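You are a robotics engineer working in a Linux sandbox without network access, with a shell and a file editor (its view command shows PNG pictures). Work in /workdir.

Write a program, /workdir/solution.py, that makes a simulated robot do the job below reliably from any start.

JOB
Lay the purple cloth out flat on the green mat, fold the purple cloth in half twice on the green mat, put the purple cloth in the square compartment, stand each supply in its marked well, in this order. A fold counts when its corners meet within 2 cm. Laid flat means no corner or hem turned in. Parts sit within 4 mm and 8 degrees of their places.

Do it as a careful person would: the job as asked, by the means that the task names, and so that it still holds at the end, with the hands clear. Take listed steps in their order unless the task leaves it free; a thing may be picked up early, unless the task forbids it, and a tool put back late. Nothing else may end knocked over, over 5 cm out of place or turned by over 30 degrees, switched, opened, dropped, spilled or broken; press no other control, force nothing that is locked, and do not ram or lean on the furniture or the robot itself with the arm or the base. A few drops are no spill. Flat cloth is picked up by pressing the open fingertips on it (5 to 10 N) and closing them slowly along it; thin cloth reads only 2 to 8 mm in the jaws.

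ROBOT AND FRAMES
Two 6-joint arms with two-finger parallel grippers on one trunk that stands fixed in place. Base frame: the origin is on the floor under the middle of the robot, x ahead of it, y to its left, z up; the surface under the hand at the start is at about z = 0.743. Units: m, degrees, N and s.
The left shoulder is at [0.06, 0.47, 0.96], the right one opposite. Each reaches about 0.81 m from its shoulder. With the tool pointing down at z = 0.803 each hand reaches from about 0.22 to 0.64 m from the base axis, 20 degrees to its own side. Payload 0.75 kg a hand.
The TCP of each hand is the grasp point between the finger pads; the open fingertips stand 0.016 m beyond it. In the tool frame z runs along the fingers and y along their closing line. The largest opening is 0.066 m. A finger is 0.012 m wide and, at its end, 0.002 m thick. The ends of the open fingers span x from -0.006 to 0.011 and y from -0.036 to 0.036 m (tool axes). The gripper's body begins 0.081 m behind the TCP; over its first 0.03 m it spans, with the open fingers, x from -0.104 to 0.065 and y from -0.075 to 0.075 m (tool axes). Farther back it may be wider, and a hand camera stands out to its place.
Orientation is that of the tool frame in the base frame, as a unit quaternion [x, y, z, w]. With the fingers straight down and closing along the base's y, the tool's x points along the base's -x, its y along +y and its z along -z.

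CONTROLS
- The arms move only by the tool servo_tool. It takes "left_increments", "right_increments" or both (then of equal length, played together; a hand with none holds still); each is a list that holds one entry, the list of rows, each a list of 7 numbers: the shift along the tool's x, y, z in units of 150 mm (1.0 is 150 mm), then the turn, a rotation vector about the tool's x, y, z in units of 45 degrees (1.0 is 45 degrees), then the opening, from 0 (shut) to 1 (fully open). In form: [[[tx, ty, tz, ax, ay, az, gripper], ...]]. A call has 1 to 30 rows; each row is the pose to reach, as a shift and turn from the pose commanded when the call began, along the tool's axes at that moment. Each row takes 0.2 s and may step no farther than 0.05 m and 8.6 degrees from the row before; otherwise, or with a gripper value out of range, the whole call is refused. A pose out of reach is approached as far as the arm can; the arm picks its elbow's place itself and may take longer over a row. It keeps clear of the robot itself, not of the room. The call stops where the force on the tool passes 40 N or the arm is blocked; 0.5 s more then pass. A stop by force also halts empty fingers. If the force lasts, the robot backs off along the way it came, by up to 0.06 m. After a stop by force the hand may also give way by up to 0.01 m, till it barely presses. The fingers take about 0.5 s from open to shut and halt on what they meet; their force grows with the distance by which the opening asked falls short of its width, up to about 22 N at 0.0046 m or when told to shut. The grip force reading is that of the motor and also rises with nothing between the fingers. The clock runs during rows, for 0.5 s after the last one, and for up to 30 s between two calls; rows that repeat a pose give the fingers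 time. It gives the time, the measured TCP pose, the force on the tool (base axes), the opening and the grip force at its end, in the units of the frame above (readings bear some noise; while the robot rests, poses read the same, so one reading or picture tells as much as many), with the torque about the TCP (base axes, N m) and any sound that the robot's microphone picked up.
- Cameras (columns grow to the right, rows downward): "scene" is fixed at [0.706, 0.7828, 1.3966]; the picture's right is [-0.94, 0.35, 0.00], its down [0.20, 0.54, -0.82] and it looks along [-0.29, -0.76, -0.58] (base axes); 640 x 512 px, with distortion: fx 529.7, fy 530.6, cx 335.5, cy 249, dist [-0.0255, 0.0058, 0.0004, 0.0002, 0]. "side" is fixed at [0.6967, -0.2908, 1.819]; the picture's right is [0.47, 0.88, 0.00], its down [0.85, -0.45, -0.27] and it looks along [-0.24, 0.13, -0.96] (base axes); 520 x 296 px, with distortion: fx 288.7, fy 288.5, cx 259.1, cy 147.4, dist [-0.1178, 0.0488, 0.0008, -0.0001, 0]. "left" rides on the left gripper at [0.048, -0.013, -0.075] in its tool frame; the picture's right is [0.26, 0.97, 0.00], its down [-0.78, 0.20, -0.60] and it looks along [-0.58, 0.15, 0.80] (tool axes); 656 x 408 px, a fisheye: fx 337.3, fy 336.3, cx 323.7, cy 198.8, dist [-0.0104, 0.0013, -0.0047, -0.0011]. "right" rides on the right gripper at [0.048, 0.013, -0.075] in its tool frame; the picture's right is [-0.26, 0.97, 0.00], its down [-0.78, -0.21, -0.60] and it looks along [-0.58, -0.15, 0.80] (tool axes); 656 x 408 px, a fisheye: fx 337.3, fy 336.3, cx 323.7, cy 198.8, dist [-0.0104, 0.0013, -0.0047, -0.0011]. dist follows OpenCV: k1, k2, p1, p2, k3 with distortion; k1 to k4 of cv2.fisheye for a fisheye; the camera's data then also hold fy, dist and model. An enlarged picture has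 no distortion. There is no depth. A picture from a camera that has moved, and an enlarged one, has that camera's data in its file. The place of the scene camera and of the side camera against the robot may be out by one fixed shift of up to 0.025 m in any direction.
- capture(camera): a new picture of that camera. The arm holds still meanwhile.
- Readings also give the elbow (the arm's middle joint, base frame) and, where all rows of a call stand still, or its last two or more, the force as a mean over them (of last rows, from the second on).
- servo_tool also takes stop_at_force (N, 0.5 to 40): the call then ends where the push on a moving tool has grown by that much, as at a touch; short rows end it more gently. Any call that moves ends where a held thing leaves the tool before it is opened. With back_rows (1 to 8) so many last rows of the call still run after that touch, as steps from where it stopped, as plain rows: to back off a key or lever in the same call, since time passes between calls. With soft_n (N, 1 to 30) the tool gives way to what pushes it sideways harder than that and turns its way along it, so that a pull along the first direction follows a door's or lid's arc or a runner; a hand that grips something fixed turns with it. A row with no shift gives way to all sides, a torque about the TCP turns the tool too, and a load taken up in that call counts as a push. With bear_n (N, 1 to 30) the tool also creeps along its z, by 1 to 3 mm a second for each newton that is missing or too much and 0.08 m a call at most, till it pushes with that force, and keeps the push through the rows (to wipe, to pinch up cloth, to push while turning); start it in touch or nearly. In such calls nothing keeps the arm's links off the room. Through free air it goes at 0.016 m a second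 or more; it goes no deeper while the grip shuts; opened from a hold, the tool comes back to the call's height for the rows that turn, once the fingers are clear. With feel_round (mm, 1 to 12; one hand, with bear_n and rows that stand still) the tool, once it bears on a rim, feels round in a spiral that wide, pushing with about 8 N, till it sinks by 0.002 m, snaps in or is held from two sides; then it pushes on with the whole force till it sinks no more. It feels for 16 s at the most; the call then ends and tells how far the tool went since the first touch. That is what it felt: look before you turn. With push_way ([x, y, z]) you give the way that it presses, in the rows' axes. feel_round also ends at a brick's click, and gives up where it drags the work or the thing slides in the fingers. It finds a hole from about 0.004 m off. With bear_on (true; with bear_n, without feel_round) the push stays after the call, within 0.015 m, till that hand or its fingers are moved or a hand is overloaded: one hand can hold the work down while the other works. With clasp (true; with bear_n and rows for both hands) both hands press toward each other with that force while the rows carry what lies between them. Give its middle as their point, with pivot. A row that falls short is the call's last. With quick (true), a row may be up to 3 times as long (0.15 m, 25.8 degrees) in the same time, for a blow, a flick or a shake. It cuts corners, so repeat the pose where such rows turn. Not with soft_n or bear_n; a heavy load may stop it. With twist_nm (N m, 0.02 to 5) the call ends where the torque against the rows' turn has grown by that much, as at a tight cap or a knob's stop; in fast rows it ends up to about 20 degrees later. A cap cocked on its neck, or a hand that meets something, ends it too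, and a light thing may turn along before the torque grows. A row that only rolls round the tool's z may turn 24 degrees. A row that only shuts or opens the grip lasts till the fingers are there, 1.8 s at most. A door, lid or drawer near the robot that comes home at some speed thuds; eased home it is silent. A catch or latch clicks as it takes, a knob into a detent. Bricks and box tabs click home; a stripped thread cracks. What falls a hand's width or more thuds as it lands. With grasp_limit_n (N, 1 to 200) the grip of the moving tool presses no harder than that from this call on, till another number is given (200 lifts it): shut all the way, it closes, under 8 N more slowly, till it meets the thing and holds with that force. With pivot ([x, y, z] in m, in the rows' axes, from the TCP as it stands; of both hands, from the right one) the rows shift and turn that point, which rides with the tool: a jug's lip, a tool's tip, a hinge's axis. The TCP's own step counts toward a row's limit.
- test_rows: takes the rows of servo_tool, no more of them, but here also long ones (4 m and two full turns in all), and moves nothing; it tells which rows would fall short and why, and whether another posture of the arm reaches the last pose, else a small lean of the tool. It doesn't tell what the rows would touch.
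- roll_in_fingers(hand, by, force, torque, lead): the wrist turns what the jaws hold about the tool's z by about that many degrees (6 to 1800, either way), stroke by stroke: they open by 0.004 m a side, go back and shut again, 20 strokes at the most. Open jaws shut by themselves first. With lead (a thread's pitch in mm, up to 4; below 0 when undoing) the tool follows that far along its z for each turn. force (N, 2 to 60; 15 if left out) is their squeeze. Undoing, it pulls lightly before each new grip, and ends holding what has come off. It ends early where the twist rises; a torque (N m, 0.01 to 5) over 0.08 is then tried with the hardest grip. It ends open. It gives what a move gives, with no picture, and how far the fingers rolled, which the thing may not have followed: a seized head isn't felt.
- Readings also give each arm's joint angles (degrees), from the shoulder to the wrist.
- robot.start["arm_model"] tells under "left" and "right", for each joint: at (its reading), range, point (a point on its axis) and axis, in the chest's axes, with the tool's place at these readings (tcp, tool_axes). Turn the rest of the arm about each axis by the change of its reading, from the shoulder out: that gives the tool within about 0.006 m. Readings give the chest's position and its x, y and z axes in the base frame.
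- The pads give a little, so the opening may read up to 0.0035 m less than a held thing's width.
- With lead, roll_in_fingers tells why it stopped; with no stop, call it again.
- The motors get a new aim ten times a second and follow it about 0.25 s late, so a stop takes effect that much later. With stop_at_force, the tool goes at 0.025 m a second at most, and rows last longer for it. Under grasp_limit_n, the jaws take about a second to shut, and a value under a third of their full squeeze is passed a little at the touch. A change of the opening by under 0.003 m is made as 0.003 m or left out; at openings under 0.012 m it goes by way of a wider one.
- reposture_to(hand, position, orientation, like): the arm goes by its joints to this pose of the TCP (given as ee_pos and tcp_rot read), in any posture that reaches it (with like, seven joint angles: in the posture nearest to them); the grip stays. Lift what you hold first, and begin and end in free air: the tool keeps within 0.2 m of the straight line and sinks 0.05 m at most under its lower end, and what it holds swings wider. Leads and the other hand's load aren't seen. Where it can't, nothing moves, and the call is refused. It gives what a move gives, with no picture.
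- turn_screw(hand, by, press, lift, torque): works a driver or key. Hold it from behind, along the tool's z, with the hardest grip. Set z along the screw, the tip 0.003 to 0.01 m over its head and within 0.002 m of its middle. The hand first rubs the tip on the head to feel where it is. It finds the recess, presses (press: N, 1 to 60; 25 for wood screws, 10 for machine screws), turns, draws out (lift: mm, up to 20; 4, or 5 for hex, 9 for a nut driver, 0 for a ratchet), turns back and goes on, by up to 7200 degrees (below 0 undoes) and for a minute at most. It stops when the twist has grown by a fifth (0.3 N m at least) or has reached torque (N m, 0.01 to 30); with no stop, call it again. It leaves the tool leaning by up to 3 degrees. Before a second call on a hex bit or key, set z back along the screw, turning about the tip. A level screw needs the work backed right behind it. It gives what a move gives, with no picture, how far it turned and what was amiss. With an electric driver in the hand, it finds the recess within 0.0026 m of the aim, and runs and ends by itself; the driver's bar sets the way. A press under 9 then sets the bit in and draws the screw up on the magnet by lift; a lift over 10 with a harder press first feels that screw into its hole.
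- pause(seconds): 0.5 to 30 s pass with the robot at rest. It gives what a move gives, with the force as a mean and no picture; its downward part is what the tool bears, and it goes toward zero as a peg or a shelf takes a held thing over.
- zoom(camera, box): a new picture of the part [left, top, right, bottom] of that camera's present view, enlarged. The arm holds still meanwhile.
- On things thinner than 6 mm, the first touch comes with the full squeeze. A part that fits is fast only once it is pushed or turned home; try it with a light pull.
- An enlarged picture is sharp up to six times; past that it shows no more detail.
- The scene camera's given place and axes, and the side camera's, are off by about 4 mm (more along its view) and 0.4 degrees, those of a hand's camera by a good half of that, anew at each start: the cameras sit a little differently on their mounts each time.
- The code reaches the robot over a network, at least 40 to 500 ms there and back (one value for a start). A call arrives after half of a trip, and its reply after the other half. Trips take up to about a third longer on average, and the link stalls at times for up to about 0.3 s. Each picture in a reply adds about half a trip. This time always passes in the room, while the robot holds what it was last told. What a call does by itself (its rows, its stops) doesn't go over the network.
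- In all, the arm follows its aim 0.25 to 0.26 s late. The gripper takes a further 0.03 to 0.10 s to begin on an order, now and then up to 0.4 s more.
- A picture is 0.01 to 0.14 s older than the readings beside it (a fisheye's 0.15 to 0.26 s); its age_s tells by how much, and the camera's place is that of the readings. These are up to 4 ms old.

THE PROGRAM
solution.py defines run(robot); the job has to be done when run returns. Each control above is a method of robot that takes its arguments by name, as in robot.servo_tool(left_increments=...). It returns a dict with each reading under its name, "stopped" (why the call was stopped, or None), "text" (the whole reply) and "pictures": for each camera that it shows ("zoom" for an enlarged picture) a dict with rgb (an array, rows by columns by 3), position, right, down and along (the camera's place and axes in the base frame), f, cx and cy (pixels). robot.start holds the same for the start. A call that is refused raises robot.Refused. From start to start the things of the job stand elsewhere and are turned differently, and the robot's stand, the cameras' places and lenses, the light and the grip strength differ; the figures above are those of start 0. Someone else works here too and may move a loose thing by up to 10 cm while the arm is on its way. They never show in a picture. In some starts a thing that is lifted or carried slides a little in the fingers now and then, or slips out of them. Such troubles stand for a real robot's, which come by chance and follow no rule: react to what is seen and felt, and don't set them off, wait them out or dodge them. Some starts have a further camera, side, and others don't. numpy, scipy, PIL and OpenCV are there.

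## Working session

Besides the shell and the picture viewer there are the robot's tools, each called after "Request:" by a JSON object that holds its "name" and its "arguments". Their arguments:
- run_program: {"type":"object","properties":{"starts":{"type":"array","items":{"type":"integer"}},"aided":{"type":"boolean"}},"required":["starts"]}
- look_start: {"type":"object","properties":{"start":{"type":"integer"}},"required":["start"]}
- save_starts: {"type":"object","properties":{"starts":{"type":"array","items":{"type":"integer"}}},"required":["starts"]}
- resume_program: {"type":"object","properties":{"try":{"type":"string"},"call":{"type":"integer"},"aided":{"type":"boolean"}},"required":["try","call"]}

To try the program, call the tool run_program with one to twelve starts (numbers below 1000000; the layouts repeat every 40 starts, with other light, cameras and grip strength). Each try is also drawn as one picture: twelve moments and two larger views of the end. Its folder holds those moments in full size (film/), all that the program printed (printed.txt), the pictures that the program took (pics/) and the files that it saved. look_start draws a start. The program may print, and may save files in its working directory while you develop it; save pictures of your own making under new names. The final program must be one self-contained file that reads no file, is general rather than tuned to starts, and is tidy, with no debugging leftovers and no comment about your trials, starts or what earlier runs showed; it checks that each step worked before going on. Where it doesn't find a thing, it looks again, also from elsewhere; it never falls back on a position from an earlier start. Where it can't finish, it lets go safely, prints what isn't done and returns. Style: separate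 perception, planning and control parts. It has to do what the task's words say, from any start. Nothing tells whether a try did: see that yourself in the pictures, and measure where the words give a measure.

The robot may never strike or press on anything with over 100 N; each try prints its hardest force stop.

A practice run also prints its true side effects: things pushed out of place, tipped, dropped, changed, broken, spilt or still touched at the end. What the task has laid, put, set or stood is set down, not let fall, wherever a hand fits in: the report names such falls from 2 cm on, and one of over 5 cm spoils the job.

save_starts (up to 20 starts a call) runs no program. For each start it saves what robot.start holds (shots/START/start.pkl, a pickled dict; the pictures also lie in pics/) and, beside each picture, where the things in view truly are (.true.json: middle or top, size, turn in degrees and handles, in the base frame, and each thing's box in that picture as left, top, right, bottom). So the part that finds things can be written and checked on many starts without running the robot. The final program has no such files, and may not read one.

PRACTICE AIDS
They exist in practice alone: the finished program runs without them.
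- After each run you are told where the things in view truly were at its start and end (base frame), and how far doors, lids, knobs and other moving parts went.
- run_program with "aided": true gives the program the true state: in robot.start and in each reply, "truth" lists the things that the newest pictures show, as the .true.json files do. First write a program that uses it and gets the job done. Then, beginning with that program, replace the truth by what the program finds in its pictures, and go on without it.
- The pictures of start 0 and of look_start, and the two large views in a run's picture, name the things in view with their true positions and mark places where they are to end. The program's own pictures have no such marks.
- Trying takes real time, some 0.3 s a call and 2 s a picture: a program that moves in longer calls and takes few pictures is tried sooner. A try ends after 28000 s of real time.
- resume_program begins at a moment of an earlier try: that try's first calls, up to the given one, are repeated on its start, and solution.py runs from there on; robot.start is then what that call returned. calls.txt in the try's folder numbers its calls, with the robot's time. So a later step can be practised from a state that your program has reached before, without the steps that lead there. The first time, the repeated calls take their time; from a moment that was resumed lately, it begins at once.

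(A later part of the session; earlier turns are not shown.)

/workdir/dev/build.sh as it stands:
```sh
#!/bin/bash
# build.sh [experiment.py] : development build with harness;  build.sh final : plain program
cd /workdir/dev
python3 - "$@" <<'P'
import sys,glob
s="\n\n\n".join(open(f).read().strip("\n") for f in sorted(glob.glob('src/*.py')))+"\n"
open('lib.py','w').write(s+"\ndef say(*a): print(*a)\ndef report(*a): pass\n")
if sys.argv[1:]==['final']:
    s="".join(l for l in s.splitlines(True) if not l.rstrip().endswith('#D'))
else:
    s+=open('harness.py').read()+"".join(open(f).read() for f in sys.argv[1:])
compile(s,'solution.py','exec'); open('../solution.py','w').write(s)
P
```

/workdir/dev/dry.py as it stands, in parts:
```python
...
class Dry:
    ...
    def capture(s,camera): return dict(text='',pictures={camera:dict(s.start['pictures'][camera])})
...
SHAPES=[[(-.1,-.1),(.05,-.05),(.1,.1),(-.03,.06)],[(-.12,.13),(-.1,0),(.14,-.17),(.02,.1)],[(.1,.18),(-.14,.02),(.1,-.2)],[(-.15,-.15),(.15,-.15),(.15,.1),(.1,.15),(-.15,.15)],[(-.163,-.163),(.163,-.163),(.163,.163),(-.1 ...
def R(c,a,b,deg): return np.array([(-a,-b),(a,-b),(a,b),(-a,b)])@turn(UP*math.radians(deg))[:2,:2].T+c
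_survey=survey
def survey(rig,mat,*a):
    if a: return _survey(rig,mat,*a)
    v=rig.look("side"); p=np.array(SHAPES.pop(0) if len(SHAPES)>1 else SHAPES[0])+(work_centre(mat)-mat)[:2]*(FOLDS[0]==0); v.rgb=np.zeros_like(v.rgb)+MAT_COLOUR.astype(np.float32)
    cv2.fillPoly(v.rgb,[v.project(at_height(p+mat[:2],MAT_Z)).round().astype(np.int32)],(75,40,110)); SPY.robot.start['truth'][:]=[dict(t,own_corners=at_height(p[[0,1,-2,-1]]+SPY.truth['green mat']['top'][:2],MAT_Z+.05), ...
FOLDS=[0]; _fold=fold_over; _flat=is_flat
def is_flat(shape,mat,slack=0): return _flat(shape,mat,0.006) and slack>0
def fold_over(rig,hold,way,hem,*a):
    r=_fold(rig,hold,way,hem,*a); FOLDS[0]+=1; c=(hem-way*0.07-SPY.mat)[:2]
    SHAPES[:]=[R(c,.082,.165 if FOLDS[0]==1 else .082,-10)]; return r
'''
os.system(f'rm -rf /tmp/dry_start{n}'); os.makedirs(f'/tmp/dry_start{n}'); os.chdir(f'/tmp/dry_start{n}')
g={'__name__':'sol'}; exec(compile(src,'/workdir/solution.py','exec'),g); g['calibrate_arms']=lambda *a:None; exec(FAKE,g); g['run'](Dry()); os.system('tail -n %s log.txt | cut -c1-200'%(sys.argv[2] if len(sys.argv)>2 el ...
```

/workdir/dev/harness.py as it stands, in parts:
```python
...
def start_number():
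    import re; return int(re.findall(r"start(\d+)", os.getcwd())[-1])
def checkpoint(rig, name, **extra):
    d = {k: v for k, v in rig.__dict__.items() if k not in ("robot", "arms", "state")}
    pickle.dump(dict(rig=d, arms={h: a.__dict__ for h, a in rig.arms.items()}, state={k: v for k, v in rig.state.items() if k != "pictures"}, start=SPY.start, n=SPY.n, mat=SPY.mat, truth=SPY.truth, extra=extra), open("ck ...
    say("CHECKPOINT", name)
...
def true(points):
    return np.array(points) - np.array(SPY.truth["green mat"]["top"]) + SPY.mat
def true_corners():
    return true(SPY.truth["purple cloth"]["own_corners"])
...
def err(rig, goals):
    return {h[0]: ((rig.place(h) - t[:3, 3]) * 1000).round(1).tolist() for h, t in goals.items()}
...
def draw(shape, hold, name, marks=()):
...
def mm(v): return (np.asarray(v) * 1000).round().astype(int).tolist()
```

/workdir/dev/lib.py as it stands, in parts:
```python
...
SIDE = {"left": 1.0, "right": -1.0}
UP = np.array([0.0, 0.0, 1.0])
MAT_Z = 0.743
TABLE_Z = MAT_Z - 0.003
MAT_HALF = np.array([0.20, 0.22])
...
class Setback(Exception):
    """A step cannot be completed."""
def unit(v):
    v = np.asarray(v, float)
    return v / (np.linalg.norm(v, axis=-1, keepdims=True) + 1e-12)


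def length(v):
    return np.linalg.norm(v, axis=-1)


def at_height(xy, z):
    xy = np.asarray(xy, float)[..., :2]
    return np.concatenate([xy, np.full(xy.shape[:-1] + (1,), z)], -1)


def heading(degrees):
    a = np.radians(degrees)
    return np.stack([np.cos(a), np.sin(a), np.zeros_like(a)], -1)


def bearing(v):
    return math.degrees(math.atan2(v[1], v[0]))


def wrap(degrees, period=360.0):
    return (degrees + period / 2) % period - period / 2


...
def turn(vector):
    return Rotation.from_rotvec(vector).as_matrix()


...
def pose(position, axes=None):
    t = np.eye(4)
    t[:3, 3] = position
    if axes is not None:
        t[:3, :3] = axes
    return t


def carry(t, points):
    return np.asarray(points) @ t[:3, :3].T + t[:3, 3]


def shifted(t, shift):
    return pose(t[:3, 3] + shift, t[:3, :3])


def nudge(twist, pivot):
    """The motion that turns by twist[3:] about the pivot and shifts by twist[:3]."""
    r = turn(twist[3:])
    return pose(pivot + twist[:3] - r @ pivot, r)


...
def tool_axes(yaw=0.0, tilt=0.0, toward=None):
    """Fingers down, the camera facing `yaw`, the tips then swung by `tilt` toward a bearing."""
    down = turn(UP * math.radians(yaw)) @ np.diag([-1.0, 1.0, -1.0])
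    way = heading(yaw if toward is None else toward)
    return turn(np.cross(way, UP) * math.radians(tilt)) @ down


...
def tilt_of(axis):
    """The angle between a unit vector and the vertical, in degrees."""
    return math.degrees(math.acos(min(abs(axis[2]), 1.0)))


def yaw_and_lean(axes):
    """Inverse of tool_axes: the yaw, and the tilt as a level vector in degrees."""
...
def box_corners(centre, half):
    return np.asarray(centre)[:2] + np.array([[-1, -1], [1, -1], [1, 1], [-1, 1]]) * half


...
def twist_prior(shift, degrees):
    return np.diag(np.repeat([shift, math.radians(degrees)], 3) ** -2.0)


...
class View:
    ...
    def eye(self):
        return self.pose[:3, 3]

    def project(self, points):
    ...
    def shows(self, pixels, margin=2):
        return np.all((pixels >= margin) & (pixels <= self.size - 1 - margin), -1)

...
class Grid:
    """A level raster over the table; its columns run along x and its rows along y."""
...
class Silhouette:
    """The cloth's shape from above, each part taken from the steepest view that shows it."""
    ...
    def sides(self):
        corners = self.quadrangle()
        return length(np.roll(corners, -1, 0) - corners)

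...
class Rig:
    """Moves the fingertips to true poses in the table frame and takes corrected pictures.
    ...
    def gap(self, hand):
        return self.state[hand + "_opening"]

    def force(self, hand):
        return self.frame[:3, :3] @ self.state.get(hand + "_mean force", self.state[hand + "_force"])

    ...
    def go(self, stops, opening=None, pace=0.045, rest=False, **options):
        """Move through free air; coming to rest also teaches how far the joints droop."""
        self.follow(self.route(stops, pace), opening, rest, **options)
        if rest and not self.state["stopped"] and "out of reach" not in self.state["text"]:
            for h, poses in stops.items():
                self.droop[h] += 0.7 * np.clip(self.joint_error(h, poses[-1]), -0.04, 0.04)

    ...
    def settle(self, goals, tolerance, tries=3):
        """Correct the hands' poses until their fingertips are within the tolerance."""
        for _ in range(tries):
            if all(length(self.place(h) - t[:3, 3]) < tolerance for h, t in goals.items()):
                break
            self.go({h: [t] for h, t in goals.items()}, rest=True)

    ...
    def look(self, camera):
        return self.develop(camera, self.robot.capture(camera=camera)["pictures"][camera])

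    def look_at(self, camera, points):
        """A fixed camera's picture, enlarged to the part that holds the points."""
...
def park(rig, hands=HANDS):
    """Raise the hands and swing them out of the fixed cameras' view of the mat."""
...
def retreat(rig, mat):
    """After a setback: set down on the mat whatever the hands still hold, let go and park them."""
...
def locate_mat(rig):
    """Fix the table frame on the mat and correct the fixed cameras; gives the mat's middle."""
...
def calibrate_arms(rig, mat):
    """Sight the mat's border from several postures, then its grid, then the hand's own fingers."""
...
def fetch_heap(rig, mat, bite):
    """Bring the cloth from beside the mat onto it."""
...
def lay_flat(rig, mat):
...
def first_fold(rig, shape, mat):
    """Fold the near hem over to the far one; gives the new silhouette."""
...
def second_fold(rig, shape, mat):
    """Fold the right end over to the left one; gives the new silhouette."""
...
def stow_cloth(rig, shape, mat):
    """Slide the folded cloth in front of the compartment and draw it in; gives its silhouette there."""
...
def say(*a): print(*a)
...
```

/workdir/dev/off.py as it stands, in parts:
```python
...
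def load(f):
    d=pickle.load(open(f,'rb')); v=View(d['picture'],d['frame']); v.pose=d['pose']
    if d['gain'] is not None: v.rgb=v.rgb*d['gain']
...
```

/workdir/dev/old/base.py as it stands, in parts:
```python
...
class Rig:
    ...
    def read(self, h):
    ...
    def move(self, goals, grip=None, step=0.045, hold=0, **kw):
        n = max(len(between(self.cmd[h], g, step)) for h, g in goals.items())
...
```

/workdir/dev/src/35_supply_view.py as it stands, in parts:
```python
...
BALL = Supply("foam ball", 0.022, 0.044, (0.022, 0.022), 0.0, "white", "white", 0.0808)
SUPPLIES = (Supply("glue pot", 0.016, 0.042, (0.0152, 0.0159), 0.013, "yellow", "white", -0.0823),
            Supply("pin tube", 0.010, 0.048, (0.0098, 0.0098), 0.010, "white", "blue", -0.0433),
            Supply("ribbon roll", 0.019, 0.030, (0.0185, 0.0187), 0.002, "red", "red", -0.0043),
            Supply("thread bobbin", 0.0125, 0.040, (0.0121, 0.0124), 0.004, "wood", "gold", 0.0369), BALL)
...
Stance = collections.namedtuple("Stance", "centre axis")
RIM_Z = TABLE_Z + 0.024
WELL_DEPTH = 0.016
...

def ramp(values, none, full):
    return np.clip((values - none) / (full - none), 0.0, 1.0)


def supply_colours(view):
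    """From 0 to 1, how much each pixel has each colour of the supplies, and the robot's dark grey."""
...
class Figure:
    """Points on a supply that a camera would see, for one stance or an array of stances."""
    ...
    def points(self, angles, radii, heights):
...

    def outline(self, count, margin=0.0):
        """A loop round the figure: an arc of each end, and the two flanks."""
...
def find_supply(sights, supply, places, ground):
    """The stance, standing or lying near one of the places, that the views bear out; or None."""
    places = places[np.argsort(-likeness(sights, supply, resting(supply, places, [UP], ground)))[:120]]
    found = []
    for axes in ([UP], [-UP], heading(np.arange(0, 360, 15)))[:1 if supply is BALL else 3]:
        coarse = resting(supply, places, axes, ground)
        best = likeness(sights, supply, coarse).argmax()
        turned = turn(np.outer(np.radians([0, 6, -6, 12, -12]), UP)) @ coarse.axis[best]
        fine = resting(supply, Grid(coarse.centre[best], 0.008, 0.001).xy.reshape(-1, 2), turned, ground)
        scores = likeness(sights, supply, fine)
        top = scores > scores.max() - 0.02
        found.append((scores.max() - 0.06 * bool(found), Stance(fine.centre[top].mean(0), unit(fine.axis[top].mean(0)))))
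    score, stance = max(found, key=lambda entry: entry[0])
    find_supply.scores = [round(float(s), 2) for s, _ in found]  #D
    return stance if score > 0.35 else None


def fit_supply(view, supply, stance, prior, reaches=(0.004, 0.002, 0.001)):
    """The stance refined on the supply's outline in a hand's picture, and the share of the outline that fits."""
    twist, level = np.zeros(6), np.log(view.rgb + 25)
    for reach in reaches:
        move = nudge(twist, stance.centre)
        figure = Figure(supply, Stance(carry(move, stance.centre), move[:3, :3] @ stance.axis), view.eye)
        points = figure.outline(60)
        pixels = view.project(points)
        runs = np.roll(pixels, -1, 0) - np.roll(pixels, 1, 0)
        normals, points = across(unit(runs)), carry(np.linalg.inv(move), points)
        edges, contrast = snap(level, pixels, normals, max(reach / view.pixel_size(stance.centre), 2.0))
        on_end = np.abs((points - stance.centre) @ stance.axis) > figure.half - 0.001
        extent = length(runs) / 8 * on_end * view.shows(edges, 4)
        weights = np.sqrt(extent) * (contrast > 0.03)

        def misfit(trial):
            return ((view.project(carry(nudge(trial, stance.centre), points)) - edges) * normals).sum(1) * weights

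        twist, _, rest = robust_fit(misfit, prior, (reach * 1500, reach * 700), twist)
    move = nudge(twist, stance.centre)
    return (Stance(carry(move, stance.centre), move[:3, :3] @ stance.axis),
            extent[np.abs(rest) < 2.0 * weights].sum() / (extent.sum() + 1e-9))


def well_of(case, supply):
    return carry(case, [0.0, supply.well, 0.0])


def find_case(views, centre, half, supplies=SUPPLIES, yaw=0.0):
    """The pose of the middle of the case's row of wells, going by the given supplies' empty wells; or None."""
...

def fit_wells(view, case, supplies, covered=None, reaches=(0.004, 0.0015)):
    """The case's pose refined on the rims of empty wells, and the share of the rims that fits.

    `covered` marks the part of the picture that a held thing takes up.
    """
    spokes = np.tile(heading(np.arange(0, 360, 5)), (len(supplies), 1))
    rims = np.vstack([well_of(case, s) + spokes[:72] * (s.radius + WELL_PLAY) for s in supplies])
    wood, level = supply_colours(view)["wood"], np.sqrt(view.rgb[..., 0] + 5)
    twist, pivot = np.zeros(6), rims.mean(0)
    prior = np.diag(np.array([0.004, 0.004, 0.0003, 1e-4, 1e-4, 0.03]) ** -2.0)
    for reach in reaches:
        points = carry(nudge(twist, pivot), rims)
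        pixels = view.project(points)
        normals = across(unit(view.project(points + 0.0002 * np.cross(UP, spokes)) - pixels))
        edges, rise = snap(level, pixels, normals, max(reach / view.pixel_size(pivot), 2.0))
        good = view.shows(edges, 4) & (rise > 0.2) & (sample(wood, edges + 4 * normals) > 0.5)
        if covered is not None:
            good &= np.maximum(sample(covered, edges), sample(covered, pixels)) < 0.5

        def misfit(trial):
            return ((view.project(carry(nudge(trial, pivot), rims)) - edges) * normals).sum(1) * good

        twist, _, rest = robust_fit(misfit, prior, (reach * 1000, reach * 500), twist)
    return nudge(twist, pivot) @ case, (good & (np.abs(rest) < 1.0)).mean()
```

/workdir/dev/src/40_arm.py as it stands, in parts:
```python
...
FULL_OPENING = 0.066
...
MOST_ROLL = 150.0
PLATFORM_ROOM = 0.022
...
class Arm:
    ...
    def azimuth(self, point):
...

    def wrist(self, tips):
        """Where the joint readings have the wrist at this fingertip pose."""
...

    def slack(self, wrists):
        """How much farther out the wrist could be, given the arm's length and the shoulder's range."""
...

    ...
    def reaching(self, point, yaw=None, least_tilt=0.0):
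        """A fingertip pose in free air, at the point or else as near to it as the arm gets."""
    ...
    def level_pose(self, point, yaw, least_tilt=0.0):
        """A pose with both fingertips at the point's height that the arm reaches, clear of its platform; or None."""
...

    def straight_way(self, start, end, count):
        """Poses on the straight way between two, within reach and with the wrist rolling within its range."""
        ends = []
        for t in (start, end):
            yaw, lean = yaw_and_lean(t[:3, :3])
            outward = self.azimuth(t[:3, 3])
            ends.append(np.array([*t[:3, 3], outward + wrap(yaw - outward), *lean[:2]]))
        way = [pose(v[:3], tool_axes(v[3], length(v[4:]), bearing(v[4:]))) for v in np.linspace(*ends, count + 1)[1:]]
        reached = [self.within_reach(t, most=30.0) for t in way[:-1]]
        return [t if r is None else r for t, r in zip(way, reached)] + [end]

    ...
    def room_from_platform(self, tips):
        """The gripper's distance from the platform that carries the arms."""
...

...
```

View /workdir/pics/m.png

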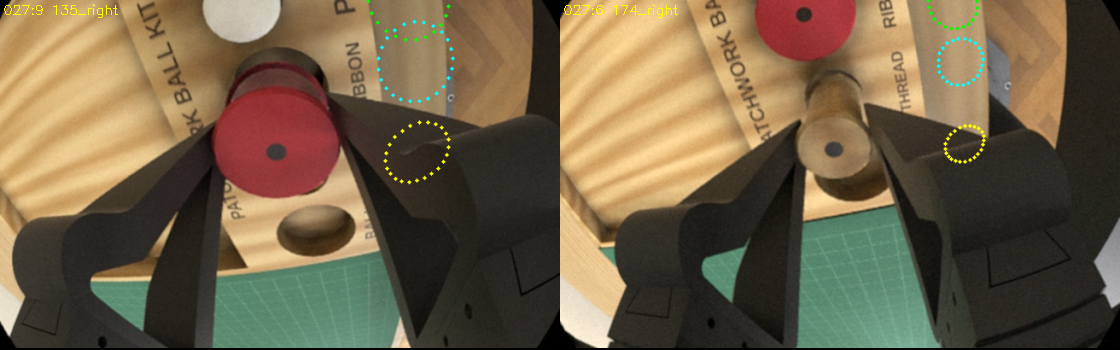

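```bash
cd /workdir/dev; python3 - <<'P'
p='src/35_supply_view.py'; s=open(p).read()
s=s.replace("for axes in ([UP], [-UP], heading(np.arange(0, 360, 15)))[:1 if supply is BALL else 3]:","for axes in ([UP], heading(np.arange(0, 360, 15)))[:1 if supply is BALL else 2]:")
s=s.replace('''def ramp(values''','''def carried(move, stance):
    return Stance(carry(move, stance.centre), move[:3, :3] @ stance.axis)


def ramp(values''')
s=s.replace('''        figure = Figure(supply, Stance(carry(move, stance.centre), move[:3, :3] @ stance.axis), view.eye)
''','''        figure = Figure(supply, carried(move, stance), view.eye)
''').replace('''    move = nudge(twist, stance.centre)
    return (Stance(carry(move, stance.centre), move[:3, :3] @ stance.axis),
            extent[np.abs(rest) < 2.0 * weights].sum() / (extent.sum() + 1e-9))
''','''    share = extent[np.abs(rest) < 2.0 * weights].sum() / (extent.sum() + 1e-9)
    return carried(nudge(twist, stance.centre), stance), share
''').replace('''def fit_supply(view, supply, stance, prior, reaches=(0.004, 0.002, 0.001)):
    """The stance refined on the supply's outline in a hand's picture, and the share of the outline that fits."""''','''def fit_supply(view, supply, stance, prior, reaches=(0.004, 0.002, 0.001), lowest=0.0):
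    """The stance refined on the supply's outline above `lowest`, and the share of that outline that fits."""''').replace("> figure.half - 0.001\n","> figure.half - 0.001\n").replace("extent = length(runs) / 8 * on_end * view.shows(edges, 4)","extent = length(runs) / 8 * on_end * (points[:, 2] > lowest) * view.shows(edges, 4)")
s=s.replace('''def fit_wells(view, case, supplies, covered=None, reaches=(0.004, 0.0015)):
    """The case's pose refined on the rims of empty wells, and the share of the rims that fits.

    `covered` marks the part of the picture that a held thing takes up.
    """
''','''def fit_wells(view, case, supplies, held=None, reaches=(0.004, 0.0015)):
    """The case's pose refined on the rims of empty wells, and how many whole rims' worth of them fit.

    `held` is the supply in the hand and its stance.
    """
    covered = np.zeros(view.rgb.shape[:2], np.uint8)
    if held:
        cv2.fillPoly(covered, [view.project(Figure(*held, view.eye).outline(24, 0.0012)).astype(np.int32)], 1)
''').replace('''        if covered is not None:
            good &=''','''        good &=''').replace("(good & (np.abs(rest) < 1.0)).mean()","(good & (np.abs(rest) < 1.0)).sum() / 72")
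s=s.replace("return stance if score > 0.35 else None","return stance if score > 0.4 else None")
s=s.replace('''def well_of(case''','''def is_seated(view, supply, case):
    """Whether a hand's picture shows the supply upright on the floor of its well."""
    seat = Stance(well_of(case, supply) + UP * (supply.height / 2 - WELL_DEPTH), UP)
    stance, share = fit_supply(view, supply, seat, twist_prior(0.003, 2.0), lowest=RIM_Z)
    is_seated.fit = (mm(stance.centre - seat.centre), round(tilt_of(stance.axis)), round(float(share), 2))  #D
    return share > 0.6 and length(stance.centre - seat.centre) < 0.0045 and tilt_of(stance.axis) < 8


def well_of(case''')
open(p,'w').write(s)
p='src/40_arm.py'; s=open(p).read()
s=s.replace('''    def straight_way(''','''    def manages(self, tips):
        """Whether the arm can take this very pose."""
        outward, (yaw, lean) = self.azimuth(tips[:3, 3]), yaw_and_lean(tips[:3, :3])
        return (self.slack(self.wrist(tips)) >= -0.002 and abs(wrap(yaw - outward)) < MOST_ROLL and length(lean) < 50
                and lean @ heading(outward) > -25 and self.room_from_platform(tips) > PLATFORM_ROOM)

    def straight_way(''')
open(p,'w').write(s)
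P
cat > src/55_supply_plan.py <<'P'
# ======================================================================================
# Planning: grasps on the supplies and their ways
# ======================================================================================

RIGHTING_TILT = 48.0


def ground_under(places, mat):
    return np.where((np.abs(places[..., :2] - mat[:2]) < MAT_HALF).all(-1), MAT_Z, TABLE_Z)


def handover_place(mat):
    """The place on the mat where the left hand stands a supply for the right one."""
    return np.array([max(mat[0] - 0.16, 0.33), 0.0, MAT_Z])


def is_standing(stance):
    return tilt_of(stance.axis) < 45


def grip_point(supply, stance):
    """Where the fingertips hold a supply from above: high enough to stay over the rim of its well."""
    if not is_standing(stance):
        return stance.centre - UP * 0.006
    depth = 0.026 if supply is BALL else min(0.018, supply.height - WELL_DEPTH - 0.003)
    return stance.centre + stance.axis * (supply.height / 2 - depth)


def grasp_from_above(arm, supply, stance, others, liked_yaw):
    """The fingertip pose with the most room between the other supplies and the least turn; or None."""
    point, options = grip_point(supply, stance), []
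    yaws = liked_yaw + np.arange(-180, 180, 10) if is_standing(stance) else bearing(stance.axis) + np.array([0, 180])
    for yaw in yaws:
        tips = arm.level_pose(point, yaw)
        if tips is not None:
            fingers = point + np.outer([-1, 1], tips[:3, 1]) * (supply.radius + 0.016)
            room = min([length((fingers - other.centre)[:, :2]).min() - s.radius for s, other in others.items()] + [0.025])
            options.append((abs(wrap(yaw - liked_yaw)) / 30 + tilt_of(tips[:3, 2]) / 10 - 400 * room, tips))
    return min(options, key=lambda option: option[0])[1] if options else None


def righting_grasp(arm, stance, mat):
    """The slanting grasp from which a supply that lies on the mat can be stood up; or None."""
    axes = tool_axes(bearing(-stance.axis), RIGHTING_TILT)
    tips = pose(stance.centre + 0.008 * axes[:, 2], axes)
    return tips if (np.abs(stance.centre - mat)[:2] < MAT_HALF - 0.02).all() and arm.manages(tips) else None


def pose_to_place(arm, grip, centre, liked_yaw, upright=True):
    """A fingertip pose that has the supply, held with this stance in the fingertips' frame, at a place; or None."""
    axes = tool_axes()
    if upright:
        axis = axes @ grip.axis
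        axes = turn(unit(np.cross(axis, UP)) * math.acos(np.clip(axis[2], -1, 1))) @ axes
    for extra in sorted(range(-180, 180, 10), key=abs):
        turned = turn(UP * math.radians(liked_yaw + extra)) @ axes
        tips = pose(centre - turned @ grip.centre, turned)
        if arm.manages(tips):
            return tips
    return None


def carrying_height(supply, start, end, others):
    """How far to lift a supply on its way: little, unless it has to pass over another one."""
    way = np.linspace(start, end, 60)
    close = any(length((way - other.centre)[:, :2]).min() < supply.radius + s.radius + 0.008 for s, other in others.items())
    return 0.058 if close else 0.028


def way_into_well(supply, level, case, lean):
    """Poses that dip the foot's edge into the well, draw it to the wall and right it there.

    `level` is the pose with the supply upright and its foot level with the rim.
    """
    side = case[:3, 0]
    edge = well_of(case, supply) + side * supply.radius
    steps = ((0.003, -0.003, 1.0), (0.003, 0.0, 1.0), (0.002, 0.003, 1.0), (-0.001, 0.004, 1.0), (-0.0015, 0.005, 0.6),
             (-0.001, 0.006, 0.3), (-0.0005, 0.008, 0.0))
    return [nudge(np.append(-side * back * bool(lean) - UP * depth, np.cross(UP, side) * math.radians(lean * share)), edge) @ level
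            for back, depth, share in steps]
P
cat > src/80_supply_moves.py <<'P'
# ======================================================================================
# Control: handling the supplies
# ======================================================================================

RESTING_PRIOR = np.diag(np.array([0.004, 0.004, 0.0015, 0.005, 0.005, 0.1]) ** -2.0)
GRIP_PRIOR = np.diag(np.array([0.003, 0.001, 0.003, 0.01, 0.08, 0.01]) ** -2.0)
LIKED_YAW = {"left": -50.0, "right": 90.0}


def views_of(rig, hand, centre, half):
    """Ever more views of a part of the table: first the fixed cameras', then the hand's from two sides."""
    views = [rig.look_at(camera, at_height(box_corners(centre, half), MAT_Z)) for camera in rig.fixed]
    if "side" in rig.fixed:
        yield views
    for side in (SIDE[hand], -SIDE[hand]):
        above = at_height(centre, MAT_Z + 0.22) + [0.0, 0.1 * side, 0.0]
        rig.go({hand: [rig.arms[hand].reaching(above, -90 * side)]}, opening=FULL_OPENING, rest=True)
        views.append(rig.look(hand))
        park(rig, [hand])
        yield views


def survey_case(rig, mat, empty=SUPPLIES, last=None):
    """The case's pose, searched for beside the mat or round where it last was."""
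    centre, half, yaw = (mat + [-0.1, -0.37, 0.0], 0.24, 0.0) if last is None else (last[:3, 3], 0.22, bearing(last[:3, 0]))
    for views in views_of(rig, "right", centre, half):
        case = find_case(views, centre, half, empty, yaw)
        if case is not None:
            say("RES case", find_case.score, case_error(case))  #D
            return case
    raise Setback("the case's wells were not found")


def survey_supplies(rig, mat, wanted):
    """The stances of those of the wanted supplies that are found on the mat or to its left."""
    found, centre, half = {}, mat + [-0.05, 0.39, 0.0], np.array([0.24, 0.26])
    for views in views_of(rig, "left", centre, half):
        sights = [(view, supply_colours(view)) for view in views]
        for supply in (s for s in wanted if s not in found):
            places = Grid(centre, half, 0.005).xy.reshape(-1, 2)
            for other in found.values():
                places = places[length(places - other.centre[:2]) > 0.025]
            stance = find_supply(sights, supply, places, lambda xy: ground_under(xy, mat))
            say("RES survey", supply.name, find_supply.scores, stance and mm(stance.centre - true_centre(supply)))  #D
            if stance:
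                found[supply] = stance
        if len(found) == len(wanted):
            break
    return found


def sight_supply(rig, hand, supply, near, mat):
    """The stance of a resting supply from the picture of the hand that hovers by it."""
    view = rig.look(hand)
    places = Grid(near, 0.11, 0.004).xy.reshape(-1, 2)
    stance = find_supply([(view, supply_colours(view))], supply, places, lambda xy: ground_under(xy, mat))
    if stance is None:
        raise Setback(f"the {supply.name} is no longer where it was")
    fitted, share = fit_supply(view, supply, stance, RESTING_PRIOR)
    say("  sight", hand, supply.name, find_supply.scores, round(share, 2), mm(fitted.centre - true_centre(supply)), "moved", mm(fitted.centre - near))  #D
    return fitted if share > 0.6 else stance


def check_grip(rig, hand, supply):
    if not 2 * supply.radius - 0.011 < rig.gap(hand) < 2 * supply.radius + 0.003:
        raise Setback(f"the {supply.name} is not in the fingers")


def sight_grip(rig, hand, supply, grip, view):
    """The held supply's stance in the fingertips' frame."""
    check_grip(rig, hand, supply)
    if supply is BALL:
        return grip
    tips = rig.tips(hand)
    axes = np.kron(np.eye(2), tips[:3, :3])
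    for reaches in ((0.003, 0.0015, 0.001), (0.009, 0.005, 0.003, 0.001)):
        stance, share = fit_supply(view, supply, carried(tips, grip), axes @ GRIP_PRIOR @ axes.T, reaches)
        say("  grip", round(share, 2), (carried(np.linalg.inv(tips), stance).centre * 1000).round(1), round(tilt_of(stance.axis), 1), "err", mm(stance.centre - true_centre(supply)), true_tilt(supply), rig.gap(hand))  #D
        if share > 0.7:
            return carried(np.linalg.inv(tips), stance)
    return grip


def take_supply(rig, hand, supply, stance, others, mat):
    """Hover over a supply until it is seen under the fingers, then grasp it; gives its stance in their frame."""
    arm, opening = rig.arms[hand], min(2 * supply.radius + 0.022, FULL_OPENING)
    expected = None
    for _ in range(4):
        tips = None if is_standing(stance) else righting_grasp(arm, stance, mat)
        tips = grasp_from_above(arm, supply, stance, others, LIKED_YAW[hand]) if tips is None else tips
        if tips is None:
            raise Setback(f"the {supply.name} is out of reach")
        hover = pose(at_height(tips[:3, 3], max(MAT_Z + 0.066, stance.centre[2] + 0.04)), tips[:3, :3])
        if expected and length(stance.centre - expected.centre) < 0.008 and stance.axis @ expected.axis > 0.9:
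            rig.go({hand: [shifted(hover, -UP * 0.008), tips]}, pace=0.02, rest=True)
            rig.settle({hand: tips}, 0.0015, 1)
            rig.grip([hand], [0.0] * 3, grasp_limit_n=5 if supply is BALL else 18)
            check_grip(rig, hand, supply)
            grip = carried(np.linalg.inv(rig.tips(hand)), stance)
            return Stance(grip.centre * [1, 0, 1], unit(grip.axis * [1, 0, 1]))
        rig.go({hand: ([] if expected else [shifted(hover, UP * 0.05)]) + [hover]}, opening=opening, rest=True)
        expected, stance = stance, sight_supply(rig, hand, supply, stance.centre, mat)
    raise Setback(f"the {supply.name} could not be made out")


def open_and_rise(rig, hand, supply):
    width = 2 * supply.radius
    rig.grip([hand], [width + 0.004, width + 0.004, min(width + 0.02, FULL_OPENING)], grasp_limit_n=200)
    tips = rig.tips(hand)
    rig.go({hand: [shifted(tips, -0.04 * tips[:3, 2])]}, pace=0.02, rest=True)


def move_onto_mat(rig, hand, supply, grip, others, mat):
    """Stand the held supply at the hand-over place, or else lay it where it can be stood up; gives its stance."""
    arm, start, place = rig.arms[hand], rig.tips(hand), handover_place(mat)
    upright = abs(grip.axis[2]) > 0.5
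    if abs(grip.axis[2]) < 0.9:
        place = place + [0.0, 0.12 * SIDE[hand], 0.0]
    yaw = LIKED_YAW[hand] if abs(grip.axis[2]) >= 0.9 else arm.azimuth(place) + 90 * np.sign(
        wrap(yaw_and_lean(start[:3, :3])[0] - arm.azimuth(start[:3, 3])))
    centre = place + UP * (supply.height / 2 if upright else supply.radius)
    end = pose_to_place(arm, grip, centre, yaw, upright)
    if end is None:
        raise Setback(f"the {supply.name} cannot be set down")
    lift = carrying_height(supply, start[:3, 3], place, others)
    rig.go({hand: [shifted(start, UP * lift), shifted(end, UP * (lift + max(start[2, 3] - end[2, 3], 0.0))),
                   shifted(end, UP * 0.012)]}, pace=0.03, rest=True)
    grip = sight_grip(rig, hand, supply, grip, rig.look(hand))
    better = pose_to_place(arm, grip, centre, yaw, upright)
    rig.go({hand: [shifted(end if better is None else better, -UP * 0.0005)]}, pace=0.005, rest=True)
    stance = carried(rig.tips(hand), grip)
    open_and_rise(rig, hand, supply)
    park(rig, [hand])
    return stance


def sight_well(rig, supply, grip, case, empty):
    """Carry the supply low along the compartment to beside its well, and refine the case's pose from there."""
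    arm = rig.arms["right"]
    for count in range(3):
        offsets = [[0.065, 0.17, 0.015]] * (count == 0) + [[0.062, supply.well + 0.005, 0.015]]
        poses = [pose_to_place(arm, grip, carry(case, offset) + UP * supply.height / 2, bearing(case[:3, 1])) for offset in offsets]
        if any(tips is None for tips in poses):
            break
        rig.go({"right": poses}, pace=0.03, rest=True)
        check_grip(rig, "right", supply)
        view = rig.look("right")
        fitted, rims = fit_wells(view, case, [supply], (supply, carried(rig.tips("right"), grip)), (0.006, 0.003, 0.0015))
        say("  side look", round(rims, 2), case_error(case), case_error(fitted))  #D
        if rims > 0.6:
            return fitted
        around = at_height(box_corners(case[:3, 3], 0.22), MAT_Z)
        case = find_case([view] + [rig.look_at(c, around) for c in rig.fixed], case[:3, 3], 0.22, empty, bearing(case[:3, 0]))
        if case is None:
            break
    raise Setback(f"the well of the {supply.name} was not found")


def stand_in_well(rig, supply, grip, case, empty):
    """Put the supply in the right hand into its well; gives the case's pose as last seen."""
    hand, arm = "right", rig.arms["right"]

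    def level_with_rim():
        tips = pose_to_place(arm, grip, well_of(case, supply) + UP * supply.height / 2, bearing(case[:3, 1]))
        if tips is None:
            raise Setback(f"the well of the {supply.name} is out of reach")
        return tips

    rig.go({hand: [shifted(rig.tips(hand), UP * 0.03)]}, rest=True)
    grip = sight_grip(rig, hand, supply, grip, rig.look(hand))
    case = sight_well(rig, supply, grip, case, empty)
    for _ in range(4):
        rig.go({hand: [shifted(level_with_rim(), UP * 0.015 + case[:3, 1] * 0.004)]}, pace=0.02, rest=True)
        view = rig.look(hand)
        grip = sight_grip(rig, hand, supply, grip, view)
        fitted, rims = fit_wells(view, case, [supply], (supply, carried(rig.tips(hand), grip)), (0.003, 0.0015))
        say("  near look", round(rims, 2), ((well_of(fitted, supply) - well_of(case, supply)) * 1000).round(1))  #D
        case = fitted if rims > 0.2 else case
        level = level_with_rim()
        way = way_into_well(supply, level, case, 0.0 if supply is BALL else VARIANT["lean"])
        rig.settle({hand: way[0]}, 0.0006)
        rig.go({hand: way[1:]}, pace=0.003, rest=True)
        view, tips = rig.look(hand), rig.tips(hand)
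        expected = carried(tips, grip)
        axes = np.kron(np.eye(2), tips[:3, :3])
        stance, share = fit_supply(view, supply, expected, axes @ GRIP_PRIOR @ axes.T, (0.006, 0.003, 0.001), RIM_Z + 0.004)
        stance = stance if share > 0.6 and supply is not BALL else expected
        depth = RIM_Z + supply.height / 2 - stance.centre[2]
        say("RES entered", supply.name, VARIANT["lean"], "depth", mm(depth), "tilt", round(tilt_of(stance.axis)), round(share, 2), "true", mm(RIM_Z + supply.height / 2 - true_centre(supply)[2]), true_tilt(supply), rig.force(hand).round(), err(rig, {hand: way[-1]}), case_error(case))  #D
        if depth > 0.004 and tilt_of(stance.axis) < 12:
            rig.go({hand: [shifted(level, -UP * (WELL_DEPTH - 0.001))]}, pace=0.004, rest=True)
            open_and_rise(rig, hand, supply)
            return case
        rig.go({hand: [shifted(tips, UP * 0.02)]}, pace=0.02)
    raise Setback(f"the {supply.name} would not go into its well")


def stow_supply(rig, supply, stance, others, case, empty, mat):
    """Bring a supply to its well by way of the mat; gives the case's pose as last seen."""
    for _ in range(5):
        hand = "right" if stance.centre[1] < 0.03 and rig.arms["right"].manages(pose(stance.centre, tool_axes(90, 12))) else "left"
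        grip = take_supply(rig, hand, supply, stance, others, mat)
        if hand == "right" and grip.axis[2] < -0.9:
            case = stand_in_well(rig, supply, grip, case, empty)
            seated = is_seated(rig.look(hand), supply, case)
            say("RES seated", supply.name, seated, is_seated.fit, "true", seat_error(supply), true_tilt(supply))  #D
            park(rig, [hand])
            if seated:
                return case
            break
        stance = move_onto_mat(rig, hand, supply, grip, others, mat)
    raise Setback(f"the {supply.name} does not stand in its well")
P
cat > common.py <<'P'
TN = dict(zip(SUPPLIES, ("small glue pot", "blue pin tube", "red ribbon roll", "gold thread bobbin", "small foam ball")))
VARIANT = {}
def true_centre(s): return true(SPY.truth[TN[s]]["centre"]) if TN[s] in SPY.truth else np.zeros(3)
def true_tilt(s): return SPY.truth.get(TN[s], {}).get("tilt")
def true_case():
    t = SPY.truth["square compartment"]; yaw = SPY.truth["wooden kit case"].get("turn", 0.0); yaw = wrap(yaw if np.isscalar(yaw) else yaw[-1], 90.0)
    return pose(at_height(true(t["top"]), RIM_Z), turn(UP * math.radians(yaw))) @ pose([-0.153, 0, 0])
def case_error(case): return mm((case - true_case())[:2, 3]) + [round(bearing(case[:3, 0]) - bearing(true_case()[:3, 0]), 1)]
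def seat_error(s): return mm(true_centre(s) - well_of(true_case(), s) - UP * (s.height / 2 - WELL_DEPTH))
def spread_of(cs): return mm(length(cs[:, None] - cs).max())
def between(rig, h, name):
    v = rig.look(h); cv2.imwrite("d_%03d_%s.png" % (SPY.n, name), np.clip(v.rgb[:240, 170:490, ::-1] * 1.3, 0, 255).astype(np.uint8)); return v
def nipped(rig, nips):
    if max(n.layers for n in nips.values()) > 1: between(rig, "right", "nip%d" % nips["right"].layers)
    say("RES nipped", [(h[0], round(rig.gap(h) * 1000, 1), mm(n.bite), round(tilt_of(n.tips[:3, 2]))) + ((mm((true_corners()[length(true_corners() - rig.place(h)).argsort()[:2]] - rig.place(h)) @ np.array([np.cross(n.way, UP), n.way, UP]).T),) if n.layers == 2 and h == "right" else ()) for h, n in nips.items()])
def stacked(rig, tag, way, held=False):
    rig.robot.capture(camera=rig.fixed[-1]); cs = true_corners(); A = np.array([way, np.cross(UP, way), UP]).T
    if spread_of(cs) > 200:
        p = min(([(0, 1), (2, 3)], [(0, 3), (1, 2)]), key=lambda p: sum(length(cs[a] - cs[b]) for a, b in p)); top = VARIANT["near"]
        say("RES", tag[:8], [mm(np.append(((cs[a] - cs[b]) * (1 if a in top else -1) @ A)[:2], (cs[[a, b] if a in top else [b, a], 2] - MAT_Z))) for a, b in sorted(p, key=lambda k: -cs[k[0], 1])])
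    else: say("RES", tag[:8], spread_of(cs), mm((cs[VARIANT["order"]] - at_height(cs.mean(0), MAT_Z)) @ A))
def note_flat():
    cs = true_corners(); d = cs - cs.mean(0); k = lambda sx, sy: int((d[:, 0] * sx + d[:, 1] * sy).argmax())
    VARIANT["near"] = (k(-1, 1), k(-1, -1)); VARIANT["order"] = [k(1, 1), k(-1, 1), k(-1, -1), k(1, -1)]
def both_layers(rig, hold, nips): return np.sort(true_corners()[:, 2])[2] - rig.place("right")[2] > -0.006
P
cat > e21.py <<'P'
DEADLINE = 3300
def experiment(robot):
    n = start_number(); VARIANT.update(curl_inset=0.02, bite=(0.026, 0.036)[n % 2], aside=(0.0, 0.03)[n // 2 % 2], lean=(0.0, 18.0)[n // 4 % 2])
    rig = Rig(robot); park(rig); SPY.mat = mat = locate_mat(rig); calibrate_arms(rig, mat); park(rig); checkpoint(rig, "cal"); say("RES", VARIANT)
    for bite in (0.022, 0.03, 0.038, 0.03):
        if fetch_heap(rig, mat, bite): break
    for attempt in range(2):
        try:
            shape = lay_flat(rig, mat); note_flat(); checkpoint(rig, "flat")
            shape = first_fold(rig, shape, mat); draw(shape, {}, "F1"); checkpoint(rig, "F1"); say("RES fold1", mm(shape.sides()))
            shape = second_fold(rig, shape, mat); draw(shape, {}, "F2"); checkpoint(rig, "F2"); say("RES fold2", mm(shape.sides()))
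            shape = stow_cloth(rig, shape, mat); draw(shape, {}, "box"); stacked(rig, "boxed", heading(-90.0)); checkpoint(rig, "box")
            break
        except Setback as why:
            say("RES SETBACK", why); retreat(rig, mat)
    else: return
    case, waiting, stances = survey_case(rig, mat), list(SUPPLIES), {}
    for _ in range(8):
        if not waiting: break
        stances = stances or survey_supplies(rig, mat, waiting)
        if not stances: break
        supply = min(stances, key=lambda s: length(stances[s].centre - handover_place(mat))); stance = stances.pop(supply)
        try: case = stow_supply(rig, supply, stance, stances, case, waiting, mat); waiting.remove(supply)
        except Setback as why:
            say("RES SETBACK", why); retreat(rig, mat); stances = {}
    say("RES END", [s.name for s in waiting])
P
python3 - <<'P'
import json
for t in json.load(open('/workdir/shots/3/pics/000_scene.true.json'))['things']:
    if 'case' in t['name'] or 'compart' in t['name'] or 'glue' in t['name'].lower(): print(t)
P
python3 - <<'P'
s=open('/workdir/dev/dry.py').read()
s=s.replace("    if a: return _survey(rig,mat,*a)\n","    if a and a[0]>0.2: return _survey(rig,mat,*a)\n")
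s=s.replace("def is_flat(shape,mat,slack=0): return _flat(shape,mat,0.006) and slack>0","""def is_flat(shape,mat,slack=0): return _flat(shape,mat,0.006) and slack>0
Silhouette.agrees_with=lambda *a:True
_slide=slide
def slide(rig,shape,goal,swing): _slide(rig,shape,goal,swing); SHAPES[:]=[R(goal-SPY.mat[:2],.082,.082,1)]
def check_grip(*a): pass
def sight_supply(rig,hand,supply,near,mat): return Stance(near,UP)
_fw=fit_wells; _se=is_seated; _fs=fit_supply
def fit_wells(v,c,*a): _fw(v,c,*a); return c,1.0
def is_seated(*a): _se(*a); return True
def fit_supply(v,s,st,*a,**k): _fs(v,s,st,*a,**k); return st,0.9""")
open('/workdir/dev/dry.py','w').write(s)
P
./build.sh common.py e21.py; time python3 dry.py 3 14
```

```text
{'name': 'square compartment', 'top': [0.452, -0.395, 0.745], 'size': [0.208, 0.208], 'yaw': -90.0}
{'name': 'small glue pot', 'centre': [0.326, 0.229, 0.761], 'size': [0.032, 0.032, 0.042], 'yaw': -176.0, 'tilt': 0, 'foot_top_z': [0.74, 0.782], 'box': [458, 181, 474, 201]}
{'name': 'wooden kit case', 'centre': [0.41, -0.395, 0.752], 'size': [0.222, 0.306, 0.024], 'yaw': -90.0, 'tilt': 0, 'foot_top_z': [0.74, 0.764], 'box': [176, 272, 356, 461]}
[#346 485s r29] RES survey pin tube [0.37, 0.31] None
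[#349 492s r30] RES survey glue pot [0.34, 0.26] None
[#349 492s r31] RES survey pin tube [0.37, 0.31] None
[#349 492s r31] RES SETBACK the thread bobbin is out of reach
[#353 494s r32] RES survey glue pot [0.34, 0.26] None
[#353 494s r32] RES survey pin tube [0.38, 0.31] None
[#353 494s r32] RES survey thread bobbin [0.42, 0.33] [-204, 203, 0]
[#356 500s r33] RES survey glue pot [0.34, 0.3] None
[#356 500s r34] RES survey pin tube [0.37, 0.31] None
[#359 507s r35] RES survey glue pot [0.34, 0.26] None
[#359 507s r36] RES survey pin tube [0.37, 0.31] None
[#359 507s r36] RES SETBACK the thread bobbin is out of reach
[#361 509s r36] RES END ['glue pot', 'pin tube', 'thread bobbin']
[#361 509s r36] END
real	0m36.575s
user	0m36.162s
sys	0m0.562s
```

```bash
cd /workdir/dev; sed -i 's/\.get("turn", 0.0); yaw = wrap(yaw if np.isscalar(yaw) else yaw\[-1\], 90.0)/["yaw"]; yaw = wrap(yaw, 90.0)/' common.py; ./build.sh common.py e21.py; for n in 5 0; do python3 dry.py $n 1 | sort | uniq | head -8; grep -E "SETBACK|Error|seated" /tmp/dry_start$n/log.txt | cut -c1-90; done
```

```text
KeyError: 'wooden kit case'
[#220 307s r8] END
KeyError: 'wooden kit case'
[#391 567s r13] END
[#281 387s r11] RES seated pin tube True ([0, 0, 0], 0, 0.9) true [84, 665, -8] 0
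[#308 431s r11] RES seated glue pot True ([0, 0, 0], 0, 0.9) true [81, 768, -8] 0
[#336 475s r12] RES seated ribbon roll True ([0, 0, 0], 0, 0.9) true [-46, 723, -8] 0
[#363 519s r13] RES seated thread bobbin True ([0, 0, 0], 0, 0.9) true [-49, 796, -8] 0
[#390 563s r13] RES seated foam ball True ([0, 0, 0], 0, 0.9) true [79, 740, -8] 0
```

```bash
cd /workdir/dev; python3 - <<'P'
s=open('common.py').read()
s=s.replace('''t = SPY.truth["square compartment"]; yaw = SPY.truth["wooden kit case"]["yaw"];''','''t = SPY.truth.get("square compartment", dict(top=[0, 0, 0], yaw=0)); yaw = t["yaw"];''')
open('common.py','w').write(s)
P
./build.sh common.py e21.py; python3 dry.py 5 1 | sort | uniq | head -8; grep -E "SETBACK|Error" /tmp/dry_start5/log.txt | cut -c1-90
```

```text
[#354 497s r41] END
[#292 404s r15] RES SETBACK the foam ball is out of reach
[#302 420s r19] RES SETBACK the foam ball is out of reach
[#312 435s r24] RES SETBACK the foam ball is out of reach
[#322 450s r28] RES SETBACK the foam ball is out of reach
[#332 465s r32] RES SETBACK the foam ball is out of reach
[#342 480s r37] RES SETBACK the foam ball is out of reach
[#352 495s r41] RES SETBACK the foam ball is out of reach
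```

```bash
cd /workdir/dev; grep -E "survey foam" /tmp/dry_start5/log.txt | head -2 | cut -c1-120
```

```text
[#259 347s r11] RES survey foam ball [0.61] [-298, -178, 0]
[#296 406s r16] RES survey foam ball [0.61] [-298, -178, 0]
```

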